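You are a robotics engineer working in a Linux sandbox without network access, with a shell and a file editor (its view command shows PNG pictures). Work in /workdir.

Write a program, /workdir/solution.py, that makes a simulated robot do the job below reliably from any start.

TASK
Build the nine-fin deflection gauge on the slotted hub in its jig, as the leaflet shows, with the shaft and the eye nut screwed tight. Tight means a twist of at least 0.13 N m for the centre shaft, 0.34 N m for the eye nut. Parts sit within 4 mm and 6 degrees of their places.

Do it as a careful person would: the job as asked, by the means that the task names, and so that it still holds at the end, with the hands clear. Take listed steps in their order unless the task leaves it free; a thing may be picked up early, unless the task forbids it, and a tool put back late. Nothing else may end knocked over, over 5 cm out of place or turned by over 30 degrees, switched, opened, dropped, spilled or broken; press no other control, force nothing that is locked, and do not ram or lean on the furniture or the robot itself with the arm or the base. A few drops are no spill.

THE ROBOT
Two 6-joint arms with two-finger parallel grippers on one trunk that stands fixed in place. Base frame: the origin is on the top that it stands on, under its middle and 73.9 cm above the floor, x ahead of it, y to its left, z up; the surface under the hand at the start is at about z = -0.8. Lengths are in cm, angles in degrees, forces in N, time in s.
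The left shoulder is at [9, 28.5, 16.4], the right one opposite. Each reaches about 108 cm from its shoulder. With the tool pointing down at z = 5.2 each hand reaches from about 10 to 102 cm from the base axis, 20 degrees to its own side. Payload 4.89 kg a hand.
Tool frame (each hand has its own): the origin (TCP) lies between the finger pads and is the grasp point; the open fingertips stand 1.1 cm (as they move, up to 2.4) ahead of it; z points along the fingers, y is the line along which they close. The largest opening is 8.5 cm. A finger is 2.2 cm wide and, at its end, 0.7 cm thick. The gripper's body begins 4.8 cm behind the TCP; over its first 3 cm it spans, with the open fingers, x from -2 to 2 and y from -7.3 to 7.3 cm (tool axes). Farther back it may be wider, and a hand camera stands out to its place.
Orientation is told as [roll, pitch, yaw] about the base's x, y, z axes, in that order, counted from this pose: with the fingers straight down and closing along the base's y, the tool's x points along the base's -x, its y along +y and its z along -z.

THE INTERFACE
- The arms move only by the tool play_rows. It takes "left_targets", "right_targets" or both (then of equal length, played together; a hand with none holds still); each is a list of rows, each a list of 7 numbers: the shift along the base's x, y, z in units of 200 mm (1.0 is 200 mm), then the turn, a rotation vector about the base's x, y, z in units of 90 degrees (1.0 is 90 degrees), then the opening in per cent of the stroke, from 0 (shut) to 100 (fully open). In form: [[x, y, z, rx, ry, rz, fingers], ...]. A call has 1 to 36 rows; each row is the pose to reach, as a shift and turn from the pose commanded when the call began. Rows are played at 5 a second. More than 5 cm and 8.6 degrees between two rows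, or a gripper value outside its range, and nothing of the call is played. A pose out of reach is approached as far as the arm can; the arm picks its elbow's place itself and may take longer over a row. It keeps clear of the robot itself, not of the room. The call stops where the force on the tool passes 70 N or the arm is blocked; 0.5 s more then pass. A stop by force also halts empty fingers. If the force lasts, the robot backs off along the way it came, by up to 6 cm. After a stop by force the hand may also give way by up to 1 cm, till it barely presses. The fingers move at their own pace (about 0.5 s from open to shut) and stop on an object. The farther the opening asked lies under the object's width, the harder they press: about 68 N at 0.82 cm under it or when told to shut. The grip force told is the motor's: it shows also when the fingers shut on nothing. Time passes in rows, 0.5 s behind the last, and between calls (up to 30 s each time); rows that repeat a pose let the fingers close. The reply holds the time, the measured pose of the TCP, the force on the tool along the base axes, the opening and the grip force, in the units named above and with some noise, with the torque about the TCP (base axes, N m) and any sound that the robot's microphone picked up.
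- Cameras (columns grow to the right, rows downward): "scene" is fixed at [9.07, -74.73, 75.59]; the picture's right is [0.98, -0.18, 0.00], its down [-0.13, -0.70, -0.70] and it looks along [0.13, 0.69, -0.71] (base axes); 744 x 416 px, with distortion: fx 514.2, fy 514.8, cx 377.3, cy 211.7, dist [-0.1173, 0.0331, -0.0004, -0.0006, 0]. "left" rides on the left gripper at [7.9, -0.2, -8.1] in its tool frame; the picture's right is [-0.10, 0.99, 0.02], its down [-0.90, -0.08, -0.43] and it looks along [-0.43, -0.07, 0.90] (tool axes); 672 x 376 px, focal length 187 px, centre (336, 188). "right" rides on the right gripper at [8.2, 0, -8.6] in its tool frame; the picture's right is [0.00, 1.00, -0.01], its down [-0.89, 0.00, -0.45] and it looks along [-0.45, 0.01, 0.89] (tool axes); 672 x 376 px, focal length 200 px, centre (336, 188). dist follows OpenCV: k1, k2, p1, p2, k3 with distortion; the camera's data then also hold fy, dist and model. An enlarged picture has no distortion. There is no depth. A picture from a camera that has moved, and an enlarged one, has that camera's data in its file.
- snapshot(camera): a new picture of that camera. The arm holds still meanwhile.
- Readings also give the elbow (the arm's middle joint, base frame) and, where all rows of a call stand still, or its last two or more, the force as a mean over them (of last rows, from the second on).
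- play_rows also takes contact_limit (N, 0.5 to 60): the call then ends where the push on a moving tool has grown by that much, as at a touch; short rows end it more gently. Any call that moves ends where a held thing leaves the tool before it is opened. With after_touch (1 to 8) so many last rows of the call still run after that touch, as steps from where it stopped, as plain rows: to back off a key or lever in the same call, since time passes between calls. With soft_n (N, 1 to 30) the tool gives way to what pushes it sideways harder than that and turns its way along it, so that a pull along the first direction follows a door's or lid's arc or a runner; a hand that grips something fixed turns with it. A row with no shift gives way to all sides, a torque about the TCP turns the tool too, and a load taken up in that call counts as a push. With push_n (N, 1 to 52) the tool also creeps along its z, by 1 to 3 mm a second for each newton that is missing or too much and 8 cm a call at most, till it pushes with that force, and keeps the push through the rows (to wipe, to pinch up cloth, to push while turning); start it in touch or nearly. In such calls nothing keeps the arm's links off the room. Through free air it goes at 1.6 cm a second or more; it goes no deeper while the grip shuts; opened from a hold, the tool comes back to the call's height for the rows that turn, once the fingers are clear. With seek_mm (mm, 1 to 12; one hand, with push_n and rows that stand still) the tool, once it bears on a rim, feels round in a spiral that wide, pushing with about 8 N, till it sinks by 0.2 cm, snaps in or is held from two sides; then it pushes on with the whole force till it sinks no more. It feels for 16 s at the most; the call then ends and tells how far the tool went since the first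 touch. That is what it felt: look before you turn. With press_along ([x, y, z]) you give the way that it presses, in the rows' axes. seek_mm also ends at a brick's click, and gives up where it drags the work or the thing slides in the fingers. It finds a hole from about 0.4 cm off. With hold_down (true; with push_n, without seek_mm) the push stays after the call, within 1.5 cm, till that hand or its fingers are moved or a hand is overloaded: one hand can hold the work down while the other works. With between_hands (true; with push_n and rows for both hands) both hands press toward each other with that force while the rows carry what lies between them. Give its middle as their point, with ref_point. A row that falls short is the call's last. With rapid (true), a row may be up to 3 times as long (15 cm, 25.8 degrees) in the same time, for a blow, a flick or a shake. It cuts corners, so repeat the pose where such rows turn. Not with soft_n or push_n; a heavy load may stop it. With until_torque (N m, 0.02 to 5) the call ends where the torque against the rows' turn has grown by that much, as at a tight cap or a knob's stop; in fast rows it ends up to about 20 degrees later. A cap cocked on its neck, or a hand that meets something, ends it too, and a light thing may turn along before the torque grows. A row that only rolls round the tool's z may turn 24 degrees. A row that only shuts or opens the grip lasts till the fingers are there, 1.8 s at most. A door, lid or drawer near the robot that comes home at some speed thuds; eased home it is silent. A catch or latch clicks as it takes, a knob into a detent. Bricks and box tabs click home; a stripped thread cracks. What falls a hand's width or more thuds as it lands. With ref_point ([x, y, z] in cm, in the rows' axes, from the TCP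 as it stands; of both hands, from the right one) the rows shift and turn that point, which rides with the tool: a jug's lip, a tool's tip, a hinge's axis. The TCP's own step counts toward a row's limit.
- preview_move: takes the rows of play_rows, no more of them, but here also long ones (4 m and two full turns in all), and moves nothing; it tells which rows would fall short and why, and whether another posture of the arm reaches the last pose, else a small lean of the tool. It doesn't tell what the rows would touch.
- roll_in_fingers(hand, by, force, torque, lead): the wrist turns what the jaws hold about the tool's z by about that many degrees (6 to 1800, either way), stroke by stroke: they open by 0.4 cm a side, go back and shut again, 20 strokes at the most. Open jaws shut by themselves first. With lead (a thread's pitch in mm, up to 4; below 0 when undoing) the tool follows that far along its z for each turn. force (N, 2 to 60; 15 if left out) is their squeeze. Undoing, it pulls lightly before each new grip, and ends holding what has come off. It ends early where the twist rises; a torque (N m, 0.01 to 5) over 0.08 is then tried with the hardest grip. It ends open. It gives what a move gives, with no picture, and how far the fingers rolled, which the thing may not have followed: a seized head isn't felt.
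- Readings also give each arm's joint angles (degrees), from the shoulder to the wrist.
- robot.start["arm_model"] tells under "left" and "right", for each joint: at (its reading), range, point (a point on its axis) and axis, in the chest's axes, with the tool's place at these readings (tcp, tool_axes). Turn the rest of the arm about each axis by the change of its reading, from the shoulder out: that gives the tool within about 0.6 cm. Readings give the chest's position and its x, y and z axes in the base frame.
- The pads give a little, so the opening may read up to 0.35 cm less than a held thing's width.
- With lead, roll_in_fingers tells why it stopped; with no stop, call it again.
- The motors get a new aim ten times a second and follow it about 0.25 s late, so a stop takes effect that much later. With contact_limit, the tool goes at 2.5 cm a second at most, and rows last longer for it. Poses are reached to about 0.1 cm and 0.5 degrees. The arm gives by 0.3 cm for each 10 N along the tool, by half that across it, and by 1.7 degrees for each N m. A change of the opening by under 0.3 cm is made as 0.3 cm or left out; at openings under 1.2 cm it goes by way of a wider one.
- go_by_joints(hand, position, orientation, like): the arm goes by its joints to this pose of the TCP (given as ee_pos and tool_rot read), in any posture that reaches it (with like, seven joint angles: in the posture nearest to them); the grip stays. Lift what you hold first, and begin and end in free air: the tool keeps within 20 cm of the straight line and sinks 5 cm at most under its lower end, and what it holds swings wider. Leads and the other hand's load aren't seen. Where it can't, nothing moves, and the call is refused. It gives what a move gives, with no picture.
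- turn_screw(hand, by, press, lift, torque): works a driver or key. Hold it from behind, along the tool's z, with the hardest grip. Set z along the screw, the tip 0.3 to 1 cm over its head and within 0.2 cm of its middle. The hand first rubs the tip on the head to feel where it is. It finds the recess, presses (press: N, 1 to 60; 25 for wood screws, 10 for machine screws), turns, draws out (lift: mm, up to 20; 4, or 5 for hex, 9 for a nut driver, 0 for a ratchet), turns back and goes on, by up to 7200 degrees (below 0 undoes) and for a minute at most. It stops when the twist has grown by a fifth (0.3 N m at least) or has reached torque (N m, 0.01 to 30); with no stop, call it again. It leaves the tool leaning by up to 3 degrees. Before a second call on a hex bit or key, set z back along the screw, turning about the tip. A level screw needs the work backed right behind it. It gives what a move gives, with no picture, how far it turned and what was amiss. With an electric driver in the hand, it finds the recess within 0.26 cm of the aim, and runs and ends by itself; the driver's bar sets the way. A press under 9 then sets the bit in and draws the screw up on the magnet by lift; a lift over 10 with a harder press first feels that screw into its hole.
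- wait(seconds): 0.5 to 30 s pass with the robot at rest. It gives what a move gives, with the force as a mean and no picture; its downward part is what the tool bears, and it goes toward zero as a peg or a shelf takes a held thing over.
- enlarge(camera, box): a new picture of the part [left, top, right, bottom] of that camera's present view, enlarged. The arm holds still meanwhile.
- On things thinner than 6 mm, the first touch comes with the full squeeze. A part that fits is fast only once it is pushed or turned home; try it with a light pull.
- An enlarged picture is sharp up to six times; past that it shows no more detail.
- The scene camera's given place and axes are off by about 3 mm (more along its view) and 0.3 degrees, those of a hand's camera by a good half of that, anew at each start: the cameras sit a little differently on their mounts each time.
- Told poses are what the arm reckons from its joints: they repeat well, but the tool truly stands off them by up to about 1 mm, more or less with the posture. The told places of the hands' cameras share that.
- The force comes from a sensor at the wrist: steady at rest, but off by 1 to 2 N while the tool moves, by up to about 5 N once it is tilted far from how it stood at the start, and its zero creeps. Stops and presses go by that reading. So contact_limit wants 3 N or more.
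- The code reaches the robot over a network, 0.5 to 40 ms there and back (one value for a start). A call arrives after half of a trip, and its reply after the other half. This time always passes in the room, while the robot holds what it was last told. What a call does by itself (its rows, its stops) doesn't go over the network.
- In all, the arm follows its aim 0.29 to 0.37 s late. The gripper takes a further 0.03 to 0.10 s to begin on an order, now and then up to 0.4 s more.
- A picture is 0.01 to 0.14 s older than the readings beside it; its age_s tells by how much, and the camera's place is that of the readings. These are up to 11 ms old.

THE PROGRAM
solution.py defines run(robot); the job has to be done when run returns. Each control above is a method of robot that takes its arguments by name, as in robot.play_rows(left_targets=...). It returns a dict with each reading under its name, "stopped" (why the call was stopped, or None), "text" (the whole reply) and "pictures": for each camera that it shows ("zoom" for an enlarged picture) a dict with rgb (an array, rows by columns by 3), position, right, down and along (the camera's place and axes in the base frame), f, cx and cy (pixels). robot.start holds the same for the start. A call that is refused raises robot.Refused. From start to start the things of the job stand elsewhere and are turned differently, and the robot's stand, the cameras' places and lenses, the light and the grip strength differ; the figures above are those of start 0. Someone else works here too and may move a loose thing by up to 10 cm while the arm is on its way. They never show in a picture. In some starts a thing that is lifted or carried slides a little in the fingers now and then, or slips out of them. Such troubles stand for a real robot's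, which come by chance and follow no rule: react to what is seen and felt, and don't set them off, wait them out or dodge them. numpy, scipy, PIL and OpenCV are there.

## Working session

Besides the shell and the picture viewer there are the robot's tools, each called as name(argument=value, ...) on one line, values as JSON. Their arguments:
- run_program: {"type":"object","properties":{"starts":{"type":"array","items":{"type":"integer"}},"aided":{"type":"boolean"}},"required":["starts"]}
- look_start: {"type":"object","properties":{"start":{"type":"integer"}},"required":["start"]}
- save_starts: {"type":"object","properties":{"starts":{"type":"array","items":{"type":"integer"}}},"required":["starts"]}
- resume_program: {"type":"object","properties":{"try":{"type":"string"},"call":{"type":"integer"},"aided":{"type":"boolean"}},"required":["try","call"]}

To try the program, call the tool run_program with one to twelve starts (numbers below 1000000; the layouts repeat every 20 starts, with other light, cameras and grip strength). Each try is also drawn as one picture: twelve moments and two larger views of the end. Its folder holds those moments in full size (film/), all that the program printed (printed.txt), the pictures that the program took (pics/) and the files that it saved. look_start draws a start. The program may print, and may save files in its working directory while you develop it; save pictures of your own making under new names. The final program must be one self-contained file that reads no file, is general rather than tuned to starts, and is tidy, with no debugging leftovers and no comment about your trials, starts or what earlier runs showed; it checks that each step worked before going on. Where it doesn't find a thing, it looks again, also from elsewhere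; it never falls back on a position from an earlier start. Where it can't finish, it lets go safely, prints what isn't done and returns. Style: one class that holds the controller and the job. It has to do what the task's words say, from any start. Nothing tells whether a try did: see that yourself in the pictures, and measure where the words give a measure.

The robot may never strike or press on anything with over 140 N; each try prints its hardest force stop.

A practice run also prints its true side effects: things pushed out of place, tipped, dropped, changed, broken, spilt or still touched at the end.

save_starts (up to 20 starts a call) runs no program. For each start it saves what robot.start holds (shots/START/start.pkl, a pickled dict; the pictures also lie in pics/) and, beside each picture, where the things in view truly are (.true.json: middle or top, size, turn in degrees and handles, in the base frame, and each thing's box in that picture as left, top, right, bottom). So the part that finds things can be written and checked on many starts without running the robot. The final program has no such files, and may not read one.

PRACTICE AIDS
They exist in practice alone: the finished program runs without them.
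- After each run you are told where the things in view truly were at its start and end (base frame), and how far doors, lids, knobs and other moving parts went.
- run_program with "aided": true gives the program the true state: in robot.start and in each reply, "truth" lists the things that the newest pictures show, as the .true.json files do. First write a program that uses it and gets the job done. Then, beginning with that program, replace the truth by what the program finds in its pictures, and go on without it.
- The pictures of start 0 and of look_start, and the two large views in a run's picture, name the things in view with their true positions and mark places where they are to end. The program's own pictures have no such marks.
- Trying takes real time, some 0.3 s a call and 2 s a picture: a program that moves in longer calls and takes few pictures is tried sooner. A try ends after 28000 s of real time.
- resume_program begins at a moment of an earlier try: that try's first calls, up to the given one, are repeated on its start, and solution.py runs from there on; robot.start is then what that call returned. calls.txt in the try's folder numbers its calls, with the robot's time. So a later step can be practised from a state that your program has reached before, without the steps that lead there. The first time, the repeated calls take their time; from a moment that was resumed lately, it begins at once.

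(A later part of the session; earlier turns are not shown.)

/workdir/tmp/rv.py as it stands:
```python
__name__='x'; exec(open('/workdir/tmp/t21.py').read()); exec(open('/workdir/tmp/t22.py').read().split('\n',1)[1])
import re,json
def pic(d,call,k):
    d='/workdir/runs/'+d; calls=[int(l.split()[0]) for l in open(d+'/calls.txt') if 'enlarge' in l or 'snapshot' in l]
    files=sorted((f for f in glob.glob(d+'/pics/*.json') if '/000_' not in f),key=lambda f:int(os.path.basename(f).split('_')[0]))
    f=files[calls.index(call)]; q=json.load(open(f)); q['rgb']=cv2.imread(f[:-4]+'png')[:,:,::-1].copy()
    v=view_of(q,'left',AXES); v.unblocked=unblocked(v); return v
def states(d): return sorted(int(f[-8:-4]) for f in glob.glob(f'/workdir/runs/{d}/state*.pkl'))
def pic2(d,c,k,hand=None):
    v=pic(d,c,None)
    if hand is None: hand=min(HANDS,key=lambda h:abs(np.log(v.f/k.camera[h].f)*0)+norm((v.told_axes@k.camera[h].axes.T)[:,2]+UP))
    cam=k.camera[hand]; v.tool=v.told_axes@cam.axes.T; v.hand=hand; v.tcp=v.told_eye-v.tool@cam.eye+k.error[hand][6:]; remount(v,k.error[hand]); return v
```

```bash
cd /workdir && cat dev/p1.py dev/p3.py
```

```text
"""Builds the nine-fin deflection gauge: shaft, nine fins, nose cap, washer, collar, eye nut.

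Lengths are in cm and angles in degrees.  A thing is a drawing of a part together with a place,
a turn and a size; it is found by laying the drawing's edges over the hand cameras' pictures.
"""
from contextlib import suppress
from functools import partial
from itertools import compress, groupby, pairwise, product
from types import SimpleNamespace as Record

import cv2
import numpy as np
from scipy import ndimage
from scipy.spatial.transform import Rotation

cv2.setNumThreads(1)

# ---------------------------------------------------------------- geometry

AXES = np.eye(3)
AHEAD, LEFT, UP = AXES
LEVEL = np.array([1., 1., 0.])


def norm(v):
    return np.linalg.norm(v, axis=-1)


def unit(v):
    return v / (norm(v)[..., None] + 1e-12)


def wrap(angle):
    return (angle + 180) % 360 - 180


def heading(angle):
    a = np.radians(angle)
    return np.stack([np.cos(a), np.sin(a), 0 * a], -1)


def bearing(v):
    return np.degrees(np.arctan2(v[..., 1], v[..., 0]))


def turn(axis, angle=1.):
    return Rotation.from_rotvec(np.multiply.outer(angle, axis), degrees=True).as_matrix()


def turn_of(R):
    return Rotation.from_matrix(R).as_rotvec(degrees=True)


def frame(z, x):
    """The axes with this z whose x lies nearest to the given one."""
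    z = unit(z)
    x = unit(x - z * (x @ z))
    return np.stack([x, np.cross(z, x), z], 1)


def lattice(reach, step):
    """Level shifts that fill a disc."""
    line = np.arange(-round(reach / step), round(reach / step) + 1) * step
    return np.array([(x, y, 0.) for x in line for y in line if np.hypot(x, y) <= reach + 1e-6])


# ---------------------------------------------------------------- drawings of the parts

GRAIN = 0.02
SPACING = 0.2


def strung(a, b):
    """Evenly spaced points between two corners."""
    count = max(1, round(norm(b - a) / SPACING))
    return a + np.outer((np.arange(count) + .5) / count, b - a)


def solid(profile, thickness=None, smooth=False, R=AXES, p=(0, 0, 0)):
    """An anticlockwise x-z profile, revolved about z or, given a thickness, drawn out along y.

    creases holds (point, tangent, normal, normal) and skin (point, normal, half facet) rows.
    """
    corners = np.array([(x, 0., z) for x, z in profile])
    following = np.roll(corners, -1, 0)
    normals = unit(np.cross(LEFT, following - corners))
    creases, skin = [], []
    for a, b, normal, before in zip(corners, following, normals, np.roll(normals, 1, 0)):
        if thickness:
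            half = LEFT * thickness / 2
            creases += [(q, LEFT, normal, before) for q in strung(a - half, a + half)]
            creases += [(q + s * half, unit(b - a), normal, s * LEFT) for q in strung(a, b) for s in (1, -1)]
            continue
        count = max(round(2 * np.pi * max(a[0], .5) / SPACING), 1)
        if smooth:
            skin += [(Z @ (a + b) / 2, Z @ normal, Z @ unit(b - a) * np.tan(np.pi / len(corners)))
                     for Z in turn(UP, np.arange(count) * 360 / count)]
            continue
        if a[0] > 0:
            creases += [(Z @ a, Z @ LEFT, Z @ normal, Z @ before) for Z in turn(UP, np.arange(count) * 360 / count)]
        if abs(normal[0]) > .9 and min(a[0], b[0]) > 0 and normal[0] > 0:
            skin += [(Z @ q, Z @ normal, Z @ LEFT * np.tan(np.pi / 45))
                     for Z in turn(UP, np.arange(45) * 8.) for q in strung(a, b)]
    low = corners[:, ::2].min(0) - 2 * GRAIN - (0 if thickness else .2, 0)
    drawn = corners[:, ::2] - np.outer((corners[:, 0] == 0) & (not thickness), (.2, 0))
    cells = np.round((drawn - low) / GRAIN).astype(np.int32)
    filled = cv2.fillPoly(np.zeros(cells.max(0)[::-1] + 3, np.uint8), [cells], 1)
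    creases, skin = np.reshape(creases, (-1, 4, 3)) @ R.T, np.reshape(skin, (-1, 3, 3)) @ R.T
    creases[:, 0] += p
    skin[:, 0] += p
    return Record(creases=creases, skin=skin, filled=cv2.erode(filled, None, iterations=2), low=low,
                  thickness=thickness, R=R, p=np.array(p, float))


def within(body, points):
    q = (points - body.p) @ body.R
    across = q[..., 0] if body.thickness else np.hypot(q[..., 0], q[..., 1])
    rows, columns = body.filled.shape
    row = np.clip((q[..., 2] - body.low[1]) / GRAIN + .5, 0, rows - 1).astype(int)
    column = np.clip((across - body.low[0]) / GRAIN + .5, 0, columns - 1).astype(int)
    inside = body.filled[row, column] > 0
    return inside & (abs(q[..., 1]) < body.thickness / 2 - GRAIN) if body.thickness else inside


def drawing(*bodies, marks=()):
    creases = np.concatenate([b.creases for b in bodies] + [np.reshape(marks, (-1, 4, 3))])
    skin = np.concatenate([b.skin for b in bodies])
    points = np.concatenate([creases[:, 0], skin[:, 0]])
    return Record(bodies=bodies, creases=creases, skin=skin,
                  box=np.array(list(product(*zip(points.min(0), points.max(0))))))


def slot_marks():
    """The rims and the throats of the hub's nine chamfered slots."""
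    marks = []
    for Z, (grow, z) in product(turn(UP, np.arange(9) * 40.), ((0, -.15), (.15, 0))):
        corners = np.array([(x, y * (.3 + grow), z) for x, y in
                            ((2.1, -1), (4.42 + grow, -1), (4.42 + grow, 1), (2.1, 1), (2.1, -1))])
        for a, b in list(zip(corners, corners[1:]))[:3 if grow else 4]:
            marks += [(Z @ q, Z @ unit(b - a), UP, UP) for q in strung(a, b)]
    return marks


def ring(bore, radius, height):
    return drawing(solid([(bore, 0), (radius, 0), (radius, height), (bore, height)]))


def plate(length, width, height, posts):
    """A slab with round posts on it, each given by its place, its radius and its top."""
    return drawing(solid([(-length / 2, 0), (length / 2, 0), (length / 2, height), (-length / 2, height)], thickness=width),
                   *[solid([(0, height), (r, height), (r, top), (0, top)], p=(x, y, 0)) for x, y, r, top in posts])


HUB_HEIGHT, STUD_HEIGHT = 6.27, 2.17
BOARD_HEIGHT, RACK_FLOOR, RACK_HEIGHT = 1.15, .75, 2.6
SHAFT_HEIGHT, FIN_HEIGHT, TAB_HEIGHT, FIN_WIDTH = 16.8, 14.26, 1.81, 5.15
EYE_HEIGHT, EYE_RADIUS = 3.57, 1.8
FIN_END = [(0, 0), (2.25, 0), (2.25, TAB_HEIGHT), (3.4, TAB_HEIGHT), (FIN_WIDTH, 3.87)]
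DRAWINGS = {
    'hub': drawing(solid([(0, -2), (5.58, -2), (5.58, -.13), (5.45, 0), (1.58, 0), (1.58, .65), (.5, .65),
                          (.5, STUD_HEIGHT), (0, STUD_HEIGHT)]), marks=slot_marks()),
    'shaft': drawing(solid([(0, 0), (1.275, 0), (1.275, 11.6), (.745, 11.6), (.745, 15.23), (.49, 15.4),
                            (.45, SHAFT_HEIGHT), (0, SHAFT_HEIGHT)])),
    'fin': drawing(solid(FIN_END + [(x, FIN_HEIGHT - z) for x, z in FIN_END[::-1]], thickness=.53)),
    'cap': drawing(solid([(.78, 0), (5.58, 0), (5.58, 1.85), (4.95, 2.4), (1.6, 2.4), (1.6, 4.1), (.78, 4.1)])),
    'washer': ring(.78, 1.72, .5),
    'collar': ring(.78, 2.05, .9),
    'nut': drawing(solid([(.5, 0), (1.37, 0), (1.37, 1.4), (.5, 1.4)]),
                   solid([(EYE_RADIUS + .485 * c, .485 * s) for c, s, _ in heading(np.arange(36) * 10.)],
                         smooth=True, R=turn(AHEAD, 90.), p=(0, 0, EYE_HEIGHT))),
    'jig': plate(10.4, 14.8, .97, [(x, y, .75, 1.1) for x in (-4.2, 4.2) for y in (-6.3, 6.3)]),
    'board': plate(24.6, 6.85, BOARD_HEIGHT, [(side * x, 0, r, 2.1) for side in (1, -1) for x, r in ((2.95, .6), (9.2, .4))]),
}


def thing(kind, p, R, size):
    return Record(kind=kind, p=np.array(p, float), R=R, size=np.array(size, float))


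def moved(part, shift=0., R=AXES):
    return thing(part.kind, part.p + shift, R @ part.R, part.size)


def at(part, points):
    """Where points of the drawing lie in the room."""
    return part.p + (np.asarray(points) * part.size) @ part.R.T


def local(part, points):
    return (points - part.p) @ part.R / part.size


RAY = np.r_[.08, .16, .3:4:.2, 4:18:.4]


def hidden(points, eye, part):
    """Which of these points the part hides from the eye."""
    start = local(part, points)
    probes = start[:, None] + RAY[:, None] * unit(local(part, eye) - start)[:, None]
    return np.any([within(body, probes).any(1) for body in DRAWINGS[part.kind].bodies], 0)


def outline(part, eye):
    """Points and tangents of the part's edges as seen from the eye."""
    creases, skin = DRAWINGS[part.kind].creases, DRAWINGS[part.kind].skin
    origin = local(part, eye)
    creases = creases[np.einsum('nkj,nj->nk', creases[:, 2:], unit(origin - creases[:, 0])).max(1) > .04]
    sight = unit(origin - skin[:, 0])
    grazed = abs((skin[:, 1] * sight).sum(1)) < abs((skin[:, 2] * sight).sum(1))
    points = np.concatenate([creases[:, 0], skin[grazed, 0]])
    tangents = np.concatenate([creases[:, 1], np.cross(skin[grazed, 1], skin[grazed, 2])])
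    sunk = np.r_[(creases[:, 2] == creases[:, 3]).all(1), np.zeros(grazed.sum())]
    seen = ~hidden(at(part, points + .15 * np.outer(sunk, UP)), eye, part)
    return at(part, points[seen]), unit((tangents[seen] * part.size) @ part.R.T)


# ---------------------------------------------------------------- the arms

HANDS = ('left', 'right')
OTHER = {'left': 'right', 'right': 'left'}
INWARD = {'left': -1, 'right': 1}
SHOULDER = {hand: np.array([6., -42. * INWARD[hand], 16.4]) for hand in HANDS}
UPPER_ARM, FOREARM, WRIST_ASIDE, WRIST_AHEAD, TOOL_LENGTH = 42.5, 39.2, 13.4, 10., 24.2
STROKE, ROW_SHIFT, ROW_TURN = 8.5, 4.4, 7.8
FINGERS_DOWN = np.diag([-1., 1., -1.])


def downward(yaw, tilt=0.):
    return turn(UP, yaw) @ turn(LEFT, tilt) @ FINGERS_DOWN


def fingertip(opening):
    """How far the fingertips stand ahead of the TCP."""
    return np.sqrt(5.7 ** 2 - (opening / 2 - .62) ** 2) - 3.3


def posture(hand, p, R):
    """Poses in the arm's own terms: azimuth, stretch, height, and the wrist's pitch, roll and spin."""
    wrist = p - TOOL_LENGTH * R[..., 2] - SHOULDER[hand]
    radius = np.maximum(norm(wrist[..., :2]), WRIST_ASIDE + .1)
    azimuth = bearing(wrist) - INWARD[hand] * np.degrees(np.arcsin(WRIST_ASIDE / radius))
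    angles = Rotation.from_matrix(turn(UP, -azimuth) @ R @ FINGERS_DOWN).as_euler('YXZ', degrees=True)
    return np.stack([wrap(azimuth), np.sqrt(radius ** 2 - WRIST_ASIDE ** 2), p[..., 2], *angles.T], -1)


def poses(hand, q):
    """The tool's places and axes for rows of postures."""
    R = turn(UP, q[:, 0]) @ Rotation.from_euler('YXZ', q[:, 3:], degrees=True).as_matrix() @ FINGERS_DOWN
    p = SHOULDER[hand] + q[:, 1:2] * heading(q[:, 0]) + WRIST_ASIDE * heading(q[:, 0] + 90 * INWARD[hand])
    return (p + TOOL_LENGTH * R[:, :, 2]) * LEVEL + q[:, 2:3] * UP, R


def wrist_in_plane(q):
    """How far ahead of and above the shoulder the forearm ends."""
    pitch, roll = np.radians(q[:, 3:5].T)
    return (q[:, 1] - WRIST_AHEAD * np.cos(pitch),
            q[:, 2] + TOOL_LENGTH * np.cos(pitch) * np.cos(roll) + WRIST_AHEAD * np.sin(pitch) - SHOULDER['left'][2])


def overreach(q):
    ahead, above = wrist_in_plane(q)
    return np.maximum(ahead - np.sqrt(np.maximum((UPPER_ARM + FOREARM - .7) ** 2 - above ** 2, 0)), 0)


def arm_angles(q):
    """The upper arm's lean and the elbow's bend."""
    ahead, above = wrist_in_plane(q)
    span = np.clip(np.hypot(ahead, above), 4, UPPER_ARM + FOREARM - 1e-6)
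    lean = np.arctan2(ahead, above) - np.arccos((span ** 2 + UPPER_ARM ** 2 - FOREARM ** 2) / (2 * span * UPPER_ARM))
    return np.degrees([lean, np.arccos((span ** 2 - UPPER_ARM ** 2 - FOREARM ** 2) / (2 * UPPER_ARM * FOREARM))])


def between(hand, start, end):
    """Rows of postures within reach from the start to the end, the last one twice."""
    def rows(count):
        q = np.linspace(start, end, count + 1)
        q[:, 1] -= overreach(q)
        return q
    p, R = poses(hand, rows(20))
    longest = max(norm(np.diff(p, axis=0)).max() / ROW_SHIFT, norm(turn_of(R[1:] @ R[:-1].mT)).max() / ROW_TURN)
    q = rows(int(20 * longest) + 1)
    return np.r_[q[1:], q[-1:]]


def through(hand, *corners):
    legs = [between(hand, a, b) for a, b in pairwise(corners) if abs(a - b).max() > 1e-6]
    return np.concatenate(legs or [corners[:1]])


def hand_balls(opening):
    """Balls that fill the fingers (first), the gripper and its camera, in the tool's axes."""
    tip, half = fingertip(opening), opening / 2
    finger = (.4, .4, .4), (.5, 1.2, .5), (.65, 2.2, .65), (.7, 3.3, .7), (1.4, 4.5, .7), (2.6, 5.1, .7), (4.1, 5.7, .7)
    fingers = [(x * (1.1 - r), y * (half + out), tip - back, r) for x, y, (out, back, r) in product((1, -1), (1, -1), finger)]
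    links = [(0, y * across, z, 2) for y, (across, z) in
             product((1, -1), ((2.9 + .6 * half, tip - 7.4), (4.2 + .25 * half, -7), (1.5, -6.8), (4.3, -9.5)))]
    body = [(0, 0, -12, 4), (0, 0, -15, 4.4), (0, 0, -19, 4.2), (0, 0, -24.2, 4.5),
            (8.2, 0, -9, 2.1), (5.5, 0, -12, 2), (-4.3, 0, -12.5, 2.2)]
    return np.array(fingers + links + body)


FINGERS, HAND, LOWER_ARM, TRUNK = np.s_[:, :28], np.s_[:, :47], np.s_[:, :53], np.s_[:, 53:]
MAST = np.array([(0, 0, 1, 6), (0, 0, 8, 6)] + [(2 - z / 5, 0, z, 3.) for z in range(14, 100, 4)])
STAND = np.r_[MAST, [(6, y, z, 7.) for y in (42, -42) for z in (2, 9, 16)]]


def arm_balls(hand, q, opening, load=np.zeros((0, 4))):
    """For rows of postures, balls that fill the arm from the fingertips to the shoulder, and its load."""
    p, R = poses(hand, q)
    out, aside = heading(q[:, 0]), heading(q[:, 0] + 90 * INWARD[hand])
    ahead, above = wrist_in_plane(q)
    lean = np.radians(arm_angles(q)[0])[:, None]
    wrist = SHOULDER[hand] + ahead[:, None] * out + above[:, None] * UP
    upper = UPPER_ARM * (np.sin(lean) * out + np.cos(lean) * UP)
    elbow = SHOULDER[hand] + upper
    links = ([((wrist + WRIST_ASIDE * aside + p - TOOL_LENGTH * R[:, :, 2]) / 2, 4.2)]
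             + [(wrist + d * aside, 5) for d in (WRIST_ASIDE, 6.5, -.5)]
             + [(wrist + t * (elbow - wrist), 4.2) for t in np.arange(1, 7) / 7]
             + [(elbow + d * aside, 6) for d in (2.7, 14.5)]
             + [(SHOULDER[hand] + 13.8 * aside + t * upper, 5.2) for t in np.arange(1, 6) / 6]
             + [(SHOULDER[hand] + d * aside, 6) for d in (6, 11, 15.8)])
    links = np.stack([np.c_[centre, np.full(len(q), r)] for centre, r in links], 1)

    def carried(balls):
        return np.concatenate([p[:, None] + balls[:, :3] @ R.mT,
                               np.broadcast_to(balls[:, 3:], (len(q), len(balls), 1))], 2)
    return np.concatenate([carried(hand_balls(opening)), links], 1), carried(load)


def gaps(balls, others):
    """For each ball, the gap to the nearest of the others."""
    squares = (balls[..., :3] ** 2).sum(-1)[..., None] + (others[:, :3] ** 2).sum(1) - 2 * balls[..., :3] @ others[:, :3].T
    return (np.sqrt(abs(squares)) - others[:, 3]).min(-1) - balls[..., 3]


# ---------------------------------------------------------------- the room

CEILING = 34
CYLINDERS = {'hub': [(5.6, -6.3, 0), (1.6, 0, .7), (.5, 0, 2.2)],
             'shaft': [(1.3, 0, 11.6), (.75, 11.6, 16.8)], 'cap': [(5.6, 0, 2.4), (1.6, 0, 4.1)],
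             'washer': [(1.75, 0, .5)], 'collar': [(2.05, 0, .9)], 'nut': [(1.4, 0, 1.4)]}
BOXES = {'fin': [((0, -.3, 0), (2.3, .3, 14.3)), ((0, -.3, 2.2), (5.15, .3, 12.1))],
         'rack': [((-3.2, -2.8, -.8), (5.4, 2.8, 1.85))], 'nut': [((-2.3, -.5, 1.4), (2.3, .5, 5.9))],
         'board': [((-12.3, -3.43, 0), (12.3, 3.43, BOARD_HEIGHT)), ((-9.6, -.6, 0), (9.6, .6, 2.55))],
         'jig': [((-5.2, -7.4, 0), (5.2, 7.4, 1.5))]}


def block_gap(excess):
    return norm(np.maximum(excess, 0)) + np.minimum(excess.max(-1), 0)


def thing_gaps(balls, parts):
    """For each ball, the gap to the nearest of these things, if that is under 6 cm."""
    flat = balls.reshape(-1, 4)
    gap = np.full(len(flat), 6.)
    for part in parts:
        near = np.flatnonzero(norm(flat[:, :3] - part.p) < 26 + flat[:, 3])
        q = (flat[near, :3] - part.p) @ part.R
        excesses = [np.c_[norm(q[:, :2]) - r * part.size[0], np.maximum(low * part.size[2] - q[:, 2], q[:, 2] - high * part.size[2])]
                    for r, low, high in CYLINDERS.get(part.kind, ())]
        excesses += [np.maximum(low * part.size - q, q - high * part.size) for low, high in BOXES.get(part.kind, ())]
        for excess in excesses:
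            gap[near] = np.minimum(gap[near], block_gap(excess) - flat[near, 3])
    return gap.reshape(balls.shape[:-1])


def hulls(part):
    """The corners of the blocks that enclose the thing."""
    rim = heading(np.arange(12) * 30.)
    return ([at(part, np.concatenate([r * rim + z * UP for z in ends])) for r, *ends in CYLINDERS.get(part.kind, ())]
            + [at(part, list(product(*zip(*box)))) for box in BOXES.get(part.kind, ())])


def bare_wood(view, z):
    """The pixels that have the colour of the bench top."""
    red, green, blue = cv2.split(np.log(blur(view.rgb.astype(np.float32), .8) + 3))
    hues = red - blue, green - (red + blue) / 2
    middle = np.array([5, -40, z]), (45, 80), 1
    valid = from_above(view, view.unblocked, *middle) > 0
    counts, *edges = np.histogram2d(*[from_above(view, hue, *middle)[valid] for hue in hues], 80, ((.1, 1.7), (-.4, .4)))
    cell = np.unravel_index(blur(counts, 2.5).argmax(), counts.shape)
    warm, tint = (hue - edge[i:i + 2].mean() for hue, edge, i in zip(hues, edges, cell))
    mask = ((warm > -.16) & (warm < .22) & (abs(tint) < .08)).astype(np.uint8)
    return cv2.morphologyEx(cv2.medianBlur(mask, 3), cv2.MORPH_OPEN, np.ones((5, 5))) * view.unblocked


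def room_map(views, z, parts):
    """From each 1 cm cell the distance to anything unknown, below zero inside it.

    Something stands wherever the views show neither bare wood nor a known thing, and it is taken
    to reach up as far as no view sees the wood through it.  Beyond the bench it counts as a wall.
    """
    floor, cells = CORNER + z * UP, EXTENT[:2]
    clear, covered = np.zeros(EXTENT[::-1], np.uint8), np.zeros(cells[::-1], np.uint8)
    for view in views:
        other = view.unblocked * (1 - view.wood)
        for corners in (corners for part in parts for corners in hulls(part)):
            pixels = cv2.convexHull(np.clip(project(view, corners), -9999, 9999).round().astype(np.int32))
            cv2.polylines(cv2.fillConvexPoly(other, pixels, 0), [pixels], True, 0, 5)
        covered += from_above(view, other, floor, cells, 1)
        for level in range(min(CEILING, int(view.eye[2] - z - 3))):
            clear[level] += from_above(view, view.wood, floor + level * UP, cells, 1)
    x, y = np.meshgrid(*(CORNER[i] + np.arange(cells[i]) for i in (0, 1)))
    foot = (covered >= 3 + 3 * clear[0].astype(int)) & (x > np.where(abs(abs(y) - 42) < 11, 17, 8))
    foot = ndimage.binary_opening(foot, np.ones((3, 3)))
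    near, taken = ndimage.binary_dilation(foot), np.zeros(clear.shape, bool)
    taken[0] = foot
    for level in range(1, CEILING):
        taken[level] = ndimage.binary_dilation(taken[level - 1]) & (near if level < 22 else foot) & (clear[level] == 0)
    if len(wood := np.argwhere(ndimage.binary_opening(clear[0] > covered, np.ones((7, 7))))):
        bench = cv2.fillConvexPoly(np.zeros_like(covered), cv2.convexHull(wood[:, ::-1].astype(np.int32)), 1)
        taken |= foot & (bench == 0)
    distance = ndimage.distance_transform_edt(~taken) - ndimage.distance_transform_edt(taken)
    return Record(floor=floor, distance=distance.astype(np.float32))


def room_gaps(room, balls):
    cell = np.moveaxis(balls[..., 2::-1] - room.floor[::-1], -1, 0)
    return ndimage.map_coordinates(room.distance, cell, order=1, mode='nearest') - balls[..., 3]
```

```bash
cd /workdir && cat dev/p2.py; cat tmp/stray.py; cat tmp/t42.py; cat tmp/drops.py
```

```text
# ---------------------------------------------------------------- pictures

def view_of(picture, hand, tool):
    told = np.stack([picture['right'], picture['down'], picture['along']], 1)
    eye = np.array(picture['position'], float)
    return Record(rgb=picture['rgb'], f=picture['f'], centre=np.array([picture['cx'], picture['cy']]) - .5,
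                  told_eye=eye, told_axes=told, eye=eye, axes=told, hand=hand, tool=tool, blind=np.zeros((0, 4)))


def remount(view, error):
    """Corrects the camera's told place by a shift and a turn in the tool's axes and a shift of the arm."""
    view.eye = view.told_eye + view.tool @ error[:3] + error[6:]
    view.axes = turn(view.tool @ error[3:6]) @ view.told_axes


def project(view, points):
    q = ((points - view.eye) @ view.axes).astype(np.float32)
    return q[..., :2] * np.float32(view.f) / np.maximum(q[..., 2:], 1e-3) + view.centre.astype(np.float32)


def shown(view, pixels, margin=2):
    height, width = view.rgb.shape[:2]
    x, y = pixels[..., 0], pixels[..., 1]
    return (x > margin) & (y > margin) & (x < width - 1 - margin) & (y < height - 1 - margin)


def sample(image, pixels):
    flat = pixels.reshape(len(pixels), -1, 2)
    return cv2.remap(image, flat, None, cv2.INTER_LINEAR).reshape(pixels.shape[:-1] + image.shape[2:])


def blur(image, sigma):
    return cv2.GaussianBlur(image, (0, 0), sigma)


def tones(rgb):
    """The colours, mixed and scaled so that the wood's grain and the noise make steps of about one."""
    image = blur(np.sqrt(rgb.astype(np.float32) + 8), .7)
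    steps = np.concatenate([(image[1::3, ::3] - image[:-1:3, ::3]).reshape(-1, 3),
                            (image[::3, 1::3] - image[::3, :-1:3]).reshape(-1, 3)])
    calm = steps[norm(steps) <= np.percentile(norm(steps), 80)]
    spread, mix = np.linalg.eigh(calm.T @ calm / len(calm))
    return cv2.transform(image, (mix / np.sqrt(spread + .02 * spread.max() + 1e-6)).T)


def edge_field(tone):
    """For each pixel twice the direction across its edge, as a vector that is 1 long on a clear edge."""
    dx, dy = (cv2.Sobel(tone, cv2.CV_32F, *order, scale=1 / 8) for order in ((1, 0), (0, 1)))
    xx, yy, xy = (cv2.transform(a, np.ones((1, 3))) for a in (dx * dx, dy * dy, dx * dy))
    return np.dstack([xx - yy, 2 * xy]) / (xx + yy + 12)[..., None]


def cut(views, part, margin):
    """The pieces of these views that show the part, made ready for measuring."""
    pieces = []
    for view in views:
        corners = at(part, DRAWINGS[part.kind].box)
        depth = (corners - view.eye) @ view.axes[:, 2]
        pixels, pixel = project(view, corners), depth.mean() / view.f
        if depth.min() < 2:
            continue
        low = np.maximum(pixels.min(0) - (margin + 2) / pixel, 0).astype(int)
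        high = np.minimum(pixels.max(0) + (margin + 2) / pixel, view.rgb.shape[1::-1]).astype(int)
        if (high - low).min() > 16 and shown(view, pixels).sum() >= 2:
            piece = Record(**vars(view))
            piece.rgb, piece.centre, piece.pixel = view.rgb[low[1]:high[1], low[0]:high[0]], view.centre - low, pixel
            piece.tone = tones(piece.rgb)
            piece.field = edge_field(piece.tone)
            pieces.append(piece)
    return pieces


def seen_edges(part, view, others=()):
    """Points on the part's edges that the view can show, their tangents and the ways across them."""
    points, tangents = outline(part, view.eye)
    sight = unit(points - view.eye)
    across = np.cross(tangents, sight)
    keep = shown(view, project(view, points)) & (norm(across) > (np.arange(len(points)) * .618) % 1 * .8 + .05)
    balls = view.blind[:, :3] - view.eye
    along = sight @ balls.T
    keep &= ~((norm(balls) ** 2 - along ** 2 < view.blind[:, 3] ** 2) & (along > 0)
              & (along < norm(points - view.eye)[:, None])).any(1)
    for other in others:
        keep[keep] = ~hidden(points[keep], view.eye, other)
    return points[keep], tangents[keep], unit(across[keep])


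def likeness(part, pieces, shifts=np.zeros((1, 3)), others=(), step=0.):
    """For each shift of the part, the share of its edges that the pictures show."""
    total, count = np.zeros(len(shifts)), 20
    for view in pieces:
        points, tangents, _ = seen_edges(part, view, others)
        if len(points):
            dx, dy = unit(project(view, points + .1 * tangents) - project(view, points)).T
            field = blur(view.field, max(.5 * step / view.pixel, .3))
            found = sample(field, project(view, points + shifts[:, None]))
            total -= found[..., 0] @ (dx * dx - dy * dy) + found[..., 1] @ (2 * dx * dy)
            count += len(points)
    return total / count


def search(guesses, pieces, shifts, step, others=()):
    """The guess and shift that the pictures bear out best."""
    scores = np.array([likeness(guess, pieces, shifts, others, step) for guess in guesses])
    which, where = np.unravel_index(scores.argmax(), scores.shape)
    return moved(guesses[which], shifts[where])


def edge_offsets(view, points, tangents, across, reach):
    """How far across each point the picture's edge lies, and how clear it is."""
    step = max(reach / 6, .7 * view.pixel)
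    offsets = np.arange(-7.5, 8) * step
    probes = (points[:, None, None] + offsets[:, None, None] * across[:, None, None]
              + np.array([-.07, 0, .07])[:, None] * tangents[:, None, None])
    rise = norm(np.diff(sample(view.tone, project(view, probes)).mean(2), axis=1))
    middle = np.arange(-6, 7) * step
    before, here, after = rise[:, :-2], rise[:, 1:-1], rise[:, 2:]
    clear = here ** 2 / (here ** 2 + 12 * step / view.pixel) * (here >= before) * (here > after)
    best = (clear * np.sqrt(np.sqrt(here)) * np.exp(-(middle / max(reach, 2 * view.pixel)) ** 2 * 2)).argmax(1)
    pick = np.arange(len(points)), best
    fine = .5 * (after - before)[pick] / np.maximum((2 * here - before - after)[pick], 1e-6)
    return middle[best] + np.clip(fine, -.5, .5) * step, clear[pick]


def fit(part, pieces, slack, reach=.4, others=(), axes=AXES):
    """Lays the part's edges on those in the pictures.

    slack tells how far it may shift along and turn about the axes, and grow in width and height.
    """
    slack, gone = np.r_[slack, np.zeros(8 - len(slack))], np.zeros(8)
    for reach in np.r_[np.geomspace(reach, .08, 5), .08]:
        middle = at(part, DRAWINGS[part.kind].box.mean(0))
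        rows, offsets, weights, widths = [], [], [], []
        for view in pieces:
            points, tangents, across = seen_edges(part, view, others)
            if len(points):
                offset, clear = edge_offsets(view, points, tangents, across, reach)
                growth = (points - part.p) @ part.R * (across @ part.R)
                rows.append(np.c_[across @ axes, np.radians(np.cross(points - middle, across) @ axes),
                                  growth[:, :2].sum(1), growth[:, 2]] * slack)
                offsets.append(offset)
                weights.append(clear / (.05 ** 2 + (3 * view.pixel) ** 2))
                widths.append(np.full(len(points), max(reach / 2, view.pixel)))
        if not rows:
            break
        rows, offsets, weights, widths = map(np.concatenate, (rows, offsets, weights, widths))
        step = np.zeros(8)
        for _ in range(4):
            weighted = rows.T * weights / (1 + ((offsets - rows @ step) / widths) ** 2) ** 2
            step = np.linalg.solve(weighted @ rows + np.eye(8), weighted @ offsets - gone)
        gone += step
        step *= slack
        R = turn(axes @ step[3:6])
        part = thing(part.kind, middle + axes @ step[:3] + R @ (part.p - middle), R @ part.R,
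                     part.size * (1 + step[[6, 6, 7]]))
    return part


def mounting_error(sightings):
    """The camera's mounting error under which the (view, place) sightings of one thing agree.

    The thing's true place and its size against the assumed one are given along with it.
    """
    slack = np.r_[np.repeat([.2, .15, .15, 10], 3), .1]
    mean = np.mean([place for _, place in sightings], 0)
    rows, gaps = [], []
    for view, place in sightings:
        ray = place - view.eye
        swing = np.radians(np.cross(AXES, ray).T)
        weight = (AXES - .85 * np.outer(unit(ray), unit(ray))) / .02
        rows.append(weight @ np.c_[view.tool, swing @ view.tool, swing, -AXES, ray] * slack)
        gaps.append(weight @ (mean - place))
    rows, gaps = np.concatenate(rows), np.concatenate(gaps)
    solved = np.linalg.solve(rows.T @ rows + np.eye(len(slack)), rows.T @ gaps) * slack
    return solved[:6], mean + solved[9:12], 1 + solved[12]


def calibration(views, hub, error):
    """The camera's error and the hub, bettered until these all-round views of the hub agree."""
    for reach, rises in ((1.5, (-2, -1, 0, 1, 2)), (.3, (0,))):
        pieces, guesses = cut(views, hub, reach), [moved(hub, z * UP) for z in rises]
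        alone = [fit(search(guesses, [piece], lattice(reach, .15), .15), [piece], [1, 1, 1, 0, 0, 5], .3) for piece in pieces]
        sightings = [(piece, seen.p) for piece, seen in zip(pieces, alone) if likeness(seen, [piece])[0] > .5]
        if len(sightings) < 5:
            raise RuntimeError("that isn't the hub")
        step, place, scale = mounting_error(sightings)
        error, hub = error + np.r_[step, 0, 0, 0], thing('hub', place, hub.R, hub.size * (scale, scale, 1))
        for view in pieces + views:
            remount(view, error)
    return error, fit(hub, pieces[:4], [1, 1, 1, 0, 0, 5, .05])


# ---------------------------------------------------------------- searching the whole bench

CORNER, EXTENT = np.array([-20., -72., 0.]), np.array([104, 140, 50])
FINE = 8


def unblocked(view):
    """The pixels that the robot itself doesn't cover."""
    mask = np.zeros(view.rgb.shape[:2], np.uint8)
    mask[2:-2, 2:-2] = 1
    rim = heading(np.arange(12) * 30.)
    for ball in view.blind:
        sight = ball[:3] - view.eye
        if sight @ view.axes[:, 2] > ball[3] + .3:
            pixels = project(view, ball[:3] + 1.1 * ball[3] * rim @ frame(sight, view.axes[:, 0]).T)
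            cv2.fillConvexPoly(mask, np.clip(pixels, -9999, 9999).astype(np.int32), 0)
    return mask


def from_above(view, image, corner, cells, scale=FINE):
    """The image redrawn on the level plane through the corner; columns run along x, rows along y."""
    lens = np.array([[view.f, 0, view.centre[0]], [0, view.f, view.centre[1]], [0, 0, 1]])
    plane = lens @ view.axes.T @ np.c_[AHEAD / scale, LEFT / scale, corner - view.eye]
    return cv2.warpPerspective(image, plane, tuple(map(int, cells)), flags=cv2.INTER_LINEAR | cv2.WARP_INVERSE_MAP)


def footprint(view, z):
    """The part of the bench's plan that the view shows at this height: its corner, size and slices."""
    height, width = view.rgb.shape[:2]
    rays = np.c_[(np.array(list(product((0, width), (0, height)))) - view.centre) / view.f, np.ones(4)] @ view.axes.T
    spots = (view.eye + rays * (z - view.eye[2]) / np.minimum(rays[:, 2:], -.2) - CORNER)[:, :2] * FINE
    low = np.clip(spots.min(0), 0, EXTENT[:2] * FINE - 8).astype(int)
    high = np.clip(spots.max(0), low + 8, EXTENT[:2] * FINE).astype(int)
    return np.r_[CORNER[:2] + low / FINE, z], high - low, np.s_[low[1]:high[1], low[0]:high[0]]


def plan_fields(views, heights):
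    """For each height, the edges that the views agree on."""
    total = np.zeros((len(heights), *EXTENT[1::-1] * FINE, 3), np.float32)
    for view in views:
        tone, mask = tones(view.rgb), view.unblocked
        for layer, z in zip(total, heights):
            corner, cells, place = footprint(view, z)
            valid = cv2.erode(from_above(view, mask, corner, cells), None, iterations=2)
            layer[place] += np.dstack([edge_field(from_above(view, tone, corner, cells)) * valid[..., None], valid])
    return total[..., :2] / (total[..., 2:] + 1)


def peaks(score, count, apart):
    """The cells of the highest summits of a map, as (row, column)."""
    top = np.argwhere((score == cv2.dilate(score, np.ones((2 * apart + 1,) * 2))) & (score > 0))
    return top[np.argsort(-score[tuple(top.T)])[:count]]


def candidates(views, guesses, heights, count):
    """The places where the edges that a guess has at these heights show best."""
    fields, best, which = plan_fields(views, heights), 0, 0
    for index, guess in enumerate(guesses):
        points, tangents = outline(guess, guess.p + (1, 1, 300))
        cells = np.round((points - guess.p)[:, 1::-1] * FINE).astype(int)
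        half, twice, score, used = abs(cells).max() + 2, heading(2 * bearing(tangents)), 0, 0
        for field, z in zip(fields, heights):
            near = (abs(points[:, 2] - z) < .6) & (abs(tangents[:, 2]) < .5)
            used += near.sum()
            for channel in (0, 1):
                kernel = np.zeros((2 * half + 1,) * 2, np.float32)
                np.add.at(kernel, tuple((cells[near] + half).T), -twice[near, channel])
                score = score + cv2.filter2D(field[..., channel], -1, blur(kernel, .6), borderType=cv2.BORDER_CONSTANT)
        which, best = np.where(score / used > best, index, which), np.maximum(best, score / used)
    return [moved(guesses[which[row, column]], (CORNER + (column / FINE, row / FINE, 0)) * LEVEL)
            for row, column in peaks(best, count, FINE)]


def hub_candidates(views):
    """Places with a nine-fold pattern of dark slots, the clearest first."""
    x, y = np.meshgrid(*[np.arange(-4 * FINE, 4 * FINE + 1) / FINE] * 2)
    band = (abs(np.hypot(x, y) - 3.1) < .8).astype(np.float32)
    wave = band / band.sum() * np.exp(9j * np.arctan2(y, x))
    found = []
    for view in views:
        corner, cells, _ = footprint(view, HUB_HEIGHT - .5)
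        dark = -np.log(from_above(view, cv2.cvtColor(view.rgb, cv2.COLOR_RGB2GRAY), corner, cells) + np.float32(15))
        swing = cv2.filter2D(dark, -1, wave.real) + 1j * cv2.filter2D(dark, -1, wave.imag)
        mean, square = (cv2.filter2D(a, -1, band / band.sum()) for a in (dark, dark * dark))
        score = abs(swing) / np.sqrt(abs(square - mean * mean) + .01)
        for row, column in peaks(score, 1, FINE):
            found.append((score[row, column], thing('hub', corner + (column / FINE, row / FINE, 0),
                                                    turn(UP, np.angle(swing[row, column], deg=True) / 9), (.95, .95, 1))))
    return [hub for _, hub in sorted(found, key=lambda pair: -pair[0])]


def bench_height(views, middle, span):
    """The height at which the views show the same grain of the wood round this point."""
    greys = [np.log(cv2.cvtColor(view.rgb, cv2.COLOR_RGB2GRAY) + np.float32(15)) for view in views]
    grains = [np.tanh((blur(grey, 1) - blur(grey, 5)) * 30) * view.unblocked for grey, view in zip(greys, views)]
    heights, scores = middle[2] + np.arange(-span, span, .05), []
    for z in heights:
        plans = np.array([from_above(view, grain, np.r_[middle[:2] - 16, z], (320, 320), 10)
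                          for view, grain in zip(views, grains)])
        scores.append((plans.sum(0) ** 2 - (plans ** 2).sum(0)).sum())
    return heights[np.argmax(scores)]


from itertools import permutations

def metal_edges(view):
    """The view with only those edges that border on something less brown than the bench."""
    red, _, blue = cv2.split(np.log(blur(view.rgb.astype(np.float32), .8) + 3))
    grey = cv2.morphologyEx(np.uint8(red - blue < np.median(red - blue) - .2), cv2.MORPH_OPEN, np.ones((5, 5)))
    field = edge_field(tones(view.rgb)) * (cv2.dilate(grey, None, iterations=4) * view.unblocked)[..., None]
    lines = cv2.createLineSegmentDetector().detect(np.uint8(blue * 45))[0].reshape(-1, 2, 2)
    lines = lines[norm(lines[:, 1] - lines[:, 0]) > 28]
    return Record(**vars(view), field=blur(field, 1.5), plain=blur(grey * (1 - norm(field)), 1.5),
                  rays=np.dstack([(lines - view.centre) / view.f, np.ones(lines.shape[:2])]) @ view.axes.T)


def support(views, starts, ends, count):
    """How well the views show straight edges between these points, each tried at so many places."""
    total, seen = 0, 1
    shares = (np.arange(count, dtype=np.float32)[:, None] + .5) / count
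    for view in views:
        a, b = project(view, starts), project(view, ends)
        pixels, along = a[..., None, :] + shares * (b - a)[..., None, :], unit(b - a)
        found, dx, dy = sample(view.field, pixels).mean(-2), along[..., 0], along[..., 1]
        total = total - found[..., 0] * (dx * dx - dy * dy) - found[..., 1] * 2 * dx * dy
        seen = seen + shown(view, pixels).mean(-1)
    return total / seen


def straight_edges(views, bench, known, count):
    """The ends of the clearest straight edges in the room that belong to no known thing."""
    edges, best = [], []
    for one, two in permutations(views, 2):
        normals = np.cross(two.rays[:, 0], two.rays[:, 1])
        depths = (normals @ (two.eye - one.eye))[:, None, None] / np.einsum('mj,nkj->mnk', normals, one.rays)
        ends = (one.eye + one.rays * depths[..., None]).reshape(-1, 2, 3)
        edges.append(ends[(abs(ends[..., 2] - bench - 10.8) < 11).all(1) & (abs(norm(ends[:, 1] - ends[:, 0]) - 10.5) < 7)])
    edges = np.concatenate(edges)
    edges = edges[thing_gaps(np.c_[edges.mean(1), np.zeros(len(edges))], known) > .15][:30000]
    scores = support(views, edges[:, 0], edges[:, 1], 10)
    while len(best) < count and scores.max(initial=0) > .2:
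        a, b = edge = edges[scores.argmax()]
        best.append(edge)
        scores[(norm(np.cross(edges - a, unit(b - a))).max(1) < .8) & (norm(edges.mean(1) - edge.mean(0)) < 8)] = 0
    if VERB: print('   lines',len(edges),len(best))
    return best


def stray_fins(views, size, bench, known):
    """Guesses at fins in any attitude: each is swung round an edge that may be one of its long sides."""
    views = [metal_edges(view) for view in views]
    rim = np.array([(x, 0, z) for x, z in FIN_PROFILE]) * size
    guesses = []
    for a, b in straight_edges(views, bench, known, 300):
        R = frame(b - a, UP + .01) @ turn(UP, np.arange(0., 360, 6))
        spare = [(x, max((FIN_HEIGHT - 2 * z) * size[2] - norm(b - a), 0) / 2 + .4) for x, z in (FIN_END[0], FIN_END[-1])]
        anchors = np.array([(x * size[0], 0, FIN_HEIGHT / 2 * size[2] + z) for x, slide in spare for z in np.arange(-slide, slide, .3)])
        p = (a + b) / 2 - anchors @ R.mT
        points = p[:, :, None] + (rim @ R.mT)[:, None]
        face = .7 * points + .3 * points.mean(2, keepdims=True)
        plain = sum(sample(view.plain, project(view, face)).mean(2) for view in views) / (1 + sum(shown(view, project(view, face)).mean(2) for view in views))
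        scores = support(views, points, np.roll(points, -1, 2), 3).mean(2) * np.sqrt(plain) * (points[..., 2].min(2) > bench - .5)
        i, j = np.unravel_index(scores.argmax(), scores.shape)
        guesses.append((scores[i, j], thing('fin', p[i, j], R[i], size)))
    return sorted([g for g in guesses if not overlaps(g[1], known)], key=lambda pair: -pair[0])[:20]
FIN_PROFILE=FIN_END + [(x, FIN_HEIGHT - z) for x, z in FIN_END[::-1]]; VERB=1
exec(open('/workdir/tmp/drops.py').read()); exec(open('/workdir/tmp/stray.py').read()); VERB=0
N=int(sys.argv[1])
for i,(f,new,stray) in enumerate(drops()):
    vs,_,s=stock(f); vs=vs[:N]; t0=time.time(); known=s.built+s.loose
    G=stray_fins(vs,s.size,s.bench,known); t1=time.time(); res=[]
    for sc,g in G:
        pc=nearest_pieces(vs,g,.5); oth=[o for o in known if norm(middle_of(o)-middle_of(g))<16]
        part=fit(g,pc,[.5,.5,.5,6,6,6],.5,oth); L=likeness(part,pc,others=oth)[0]
        e=[norm(middle_of(part)-t['centre']) for t in new]; e2=min(norm(middle_of(part)-t['centre']) for t in s.truth)
        res.append((L,sc,min(e+[99]),e2))
    good=[r for r in res if r[2]<.6]; bad=[r for r in res if r[3]>3]; mid=[r for r in res if .6<r[3]<=3]
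    print(i,'%.1f %.1f s'%(t1-t0,time.time()-t1),'GOOD %.2f raw %.2f err %.2f'%max(good)[:3] if good else 'MISSED' if new else '-','| near %.2f'%max(mid)[0] if mid else '','| bad %.2f raw %.2f'%max(bad)[:2] if bad else '')
__name__='x'; exec(open('/workdir/tmp/rv.py').read())
def drops():
    out=[]
    for d in sorted(glob.glob('/workdir/runs/025_start*')):
        old=[]
        for f in sorted(glob.glob(d+'/drop*.pkl')):
            s=Record(**pickle.load(open(f,'rb'))[2])
            stray=[t for t in s.truth if min(norm(middle_of(p)-t['centre']) for p in s.built+s.loose)>.6 and not (t['tilt']<2 and 6<t['centre'][2]<9)]
            new=[t for t in stray if all(norm(np.subtract(t['centre'],o['centre']))>1 for o in old)]; old+=stray
            out.append((f,new,stray))
    return out
```

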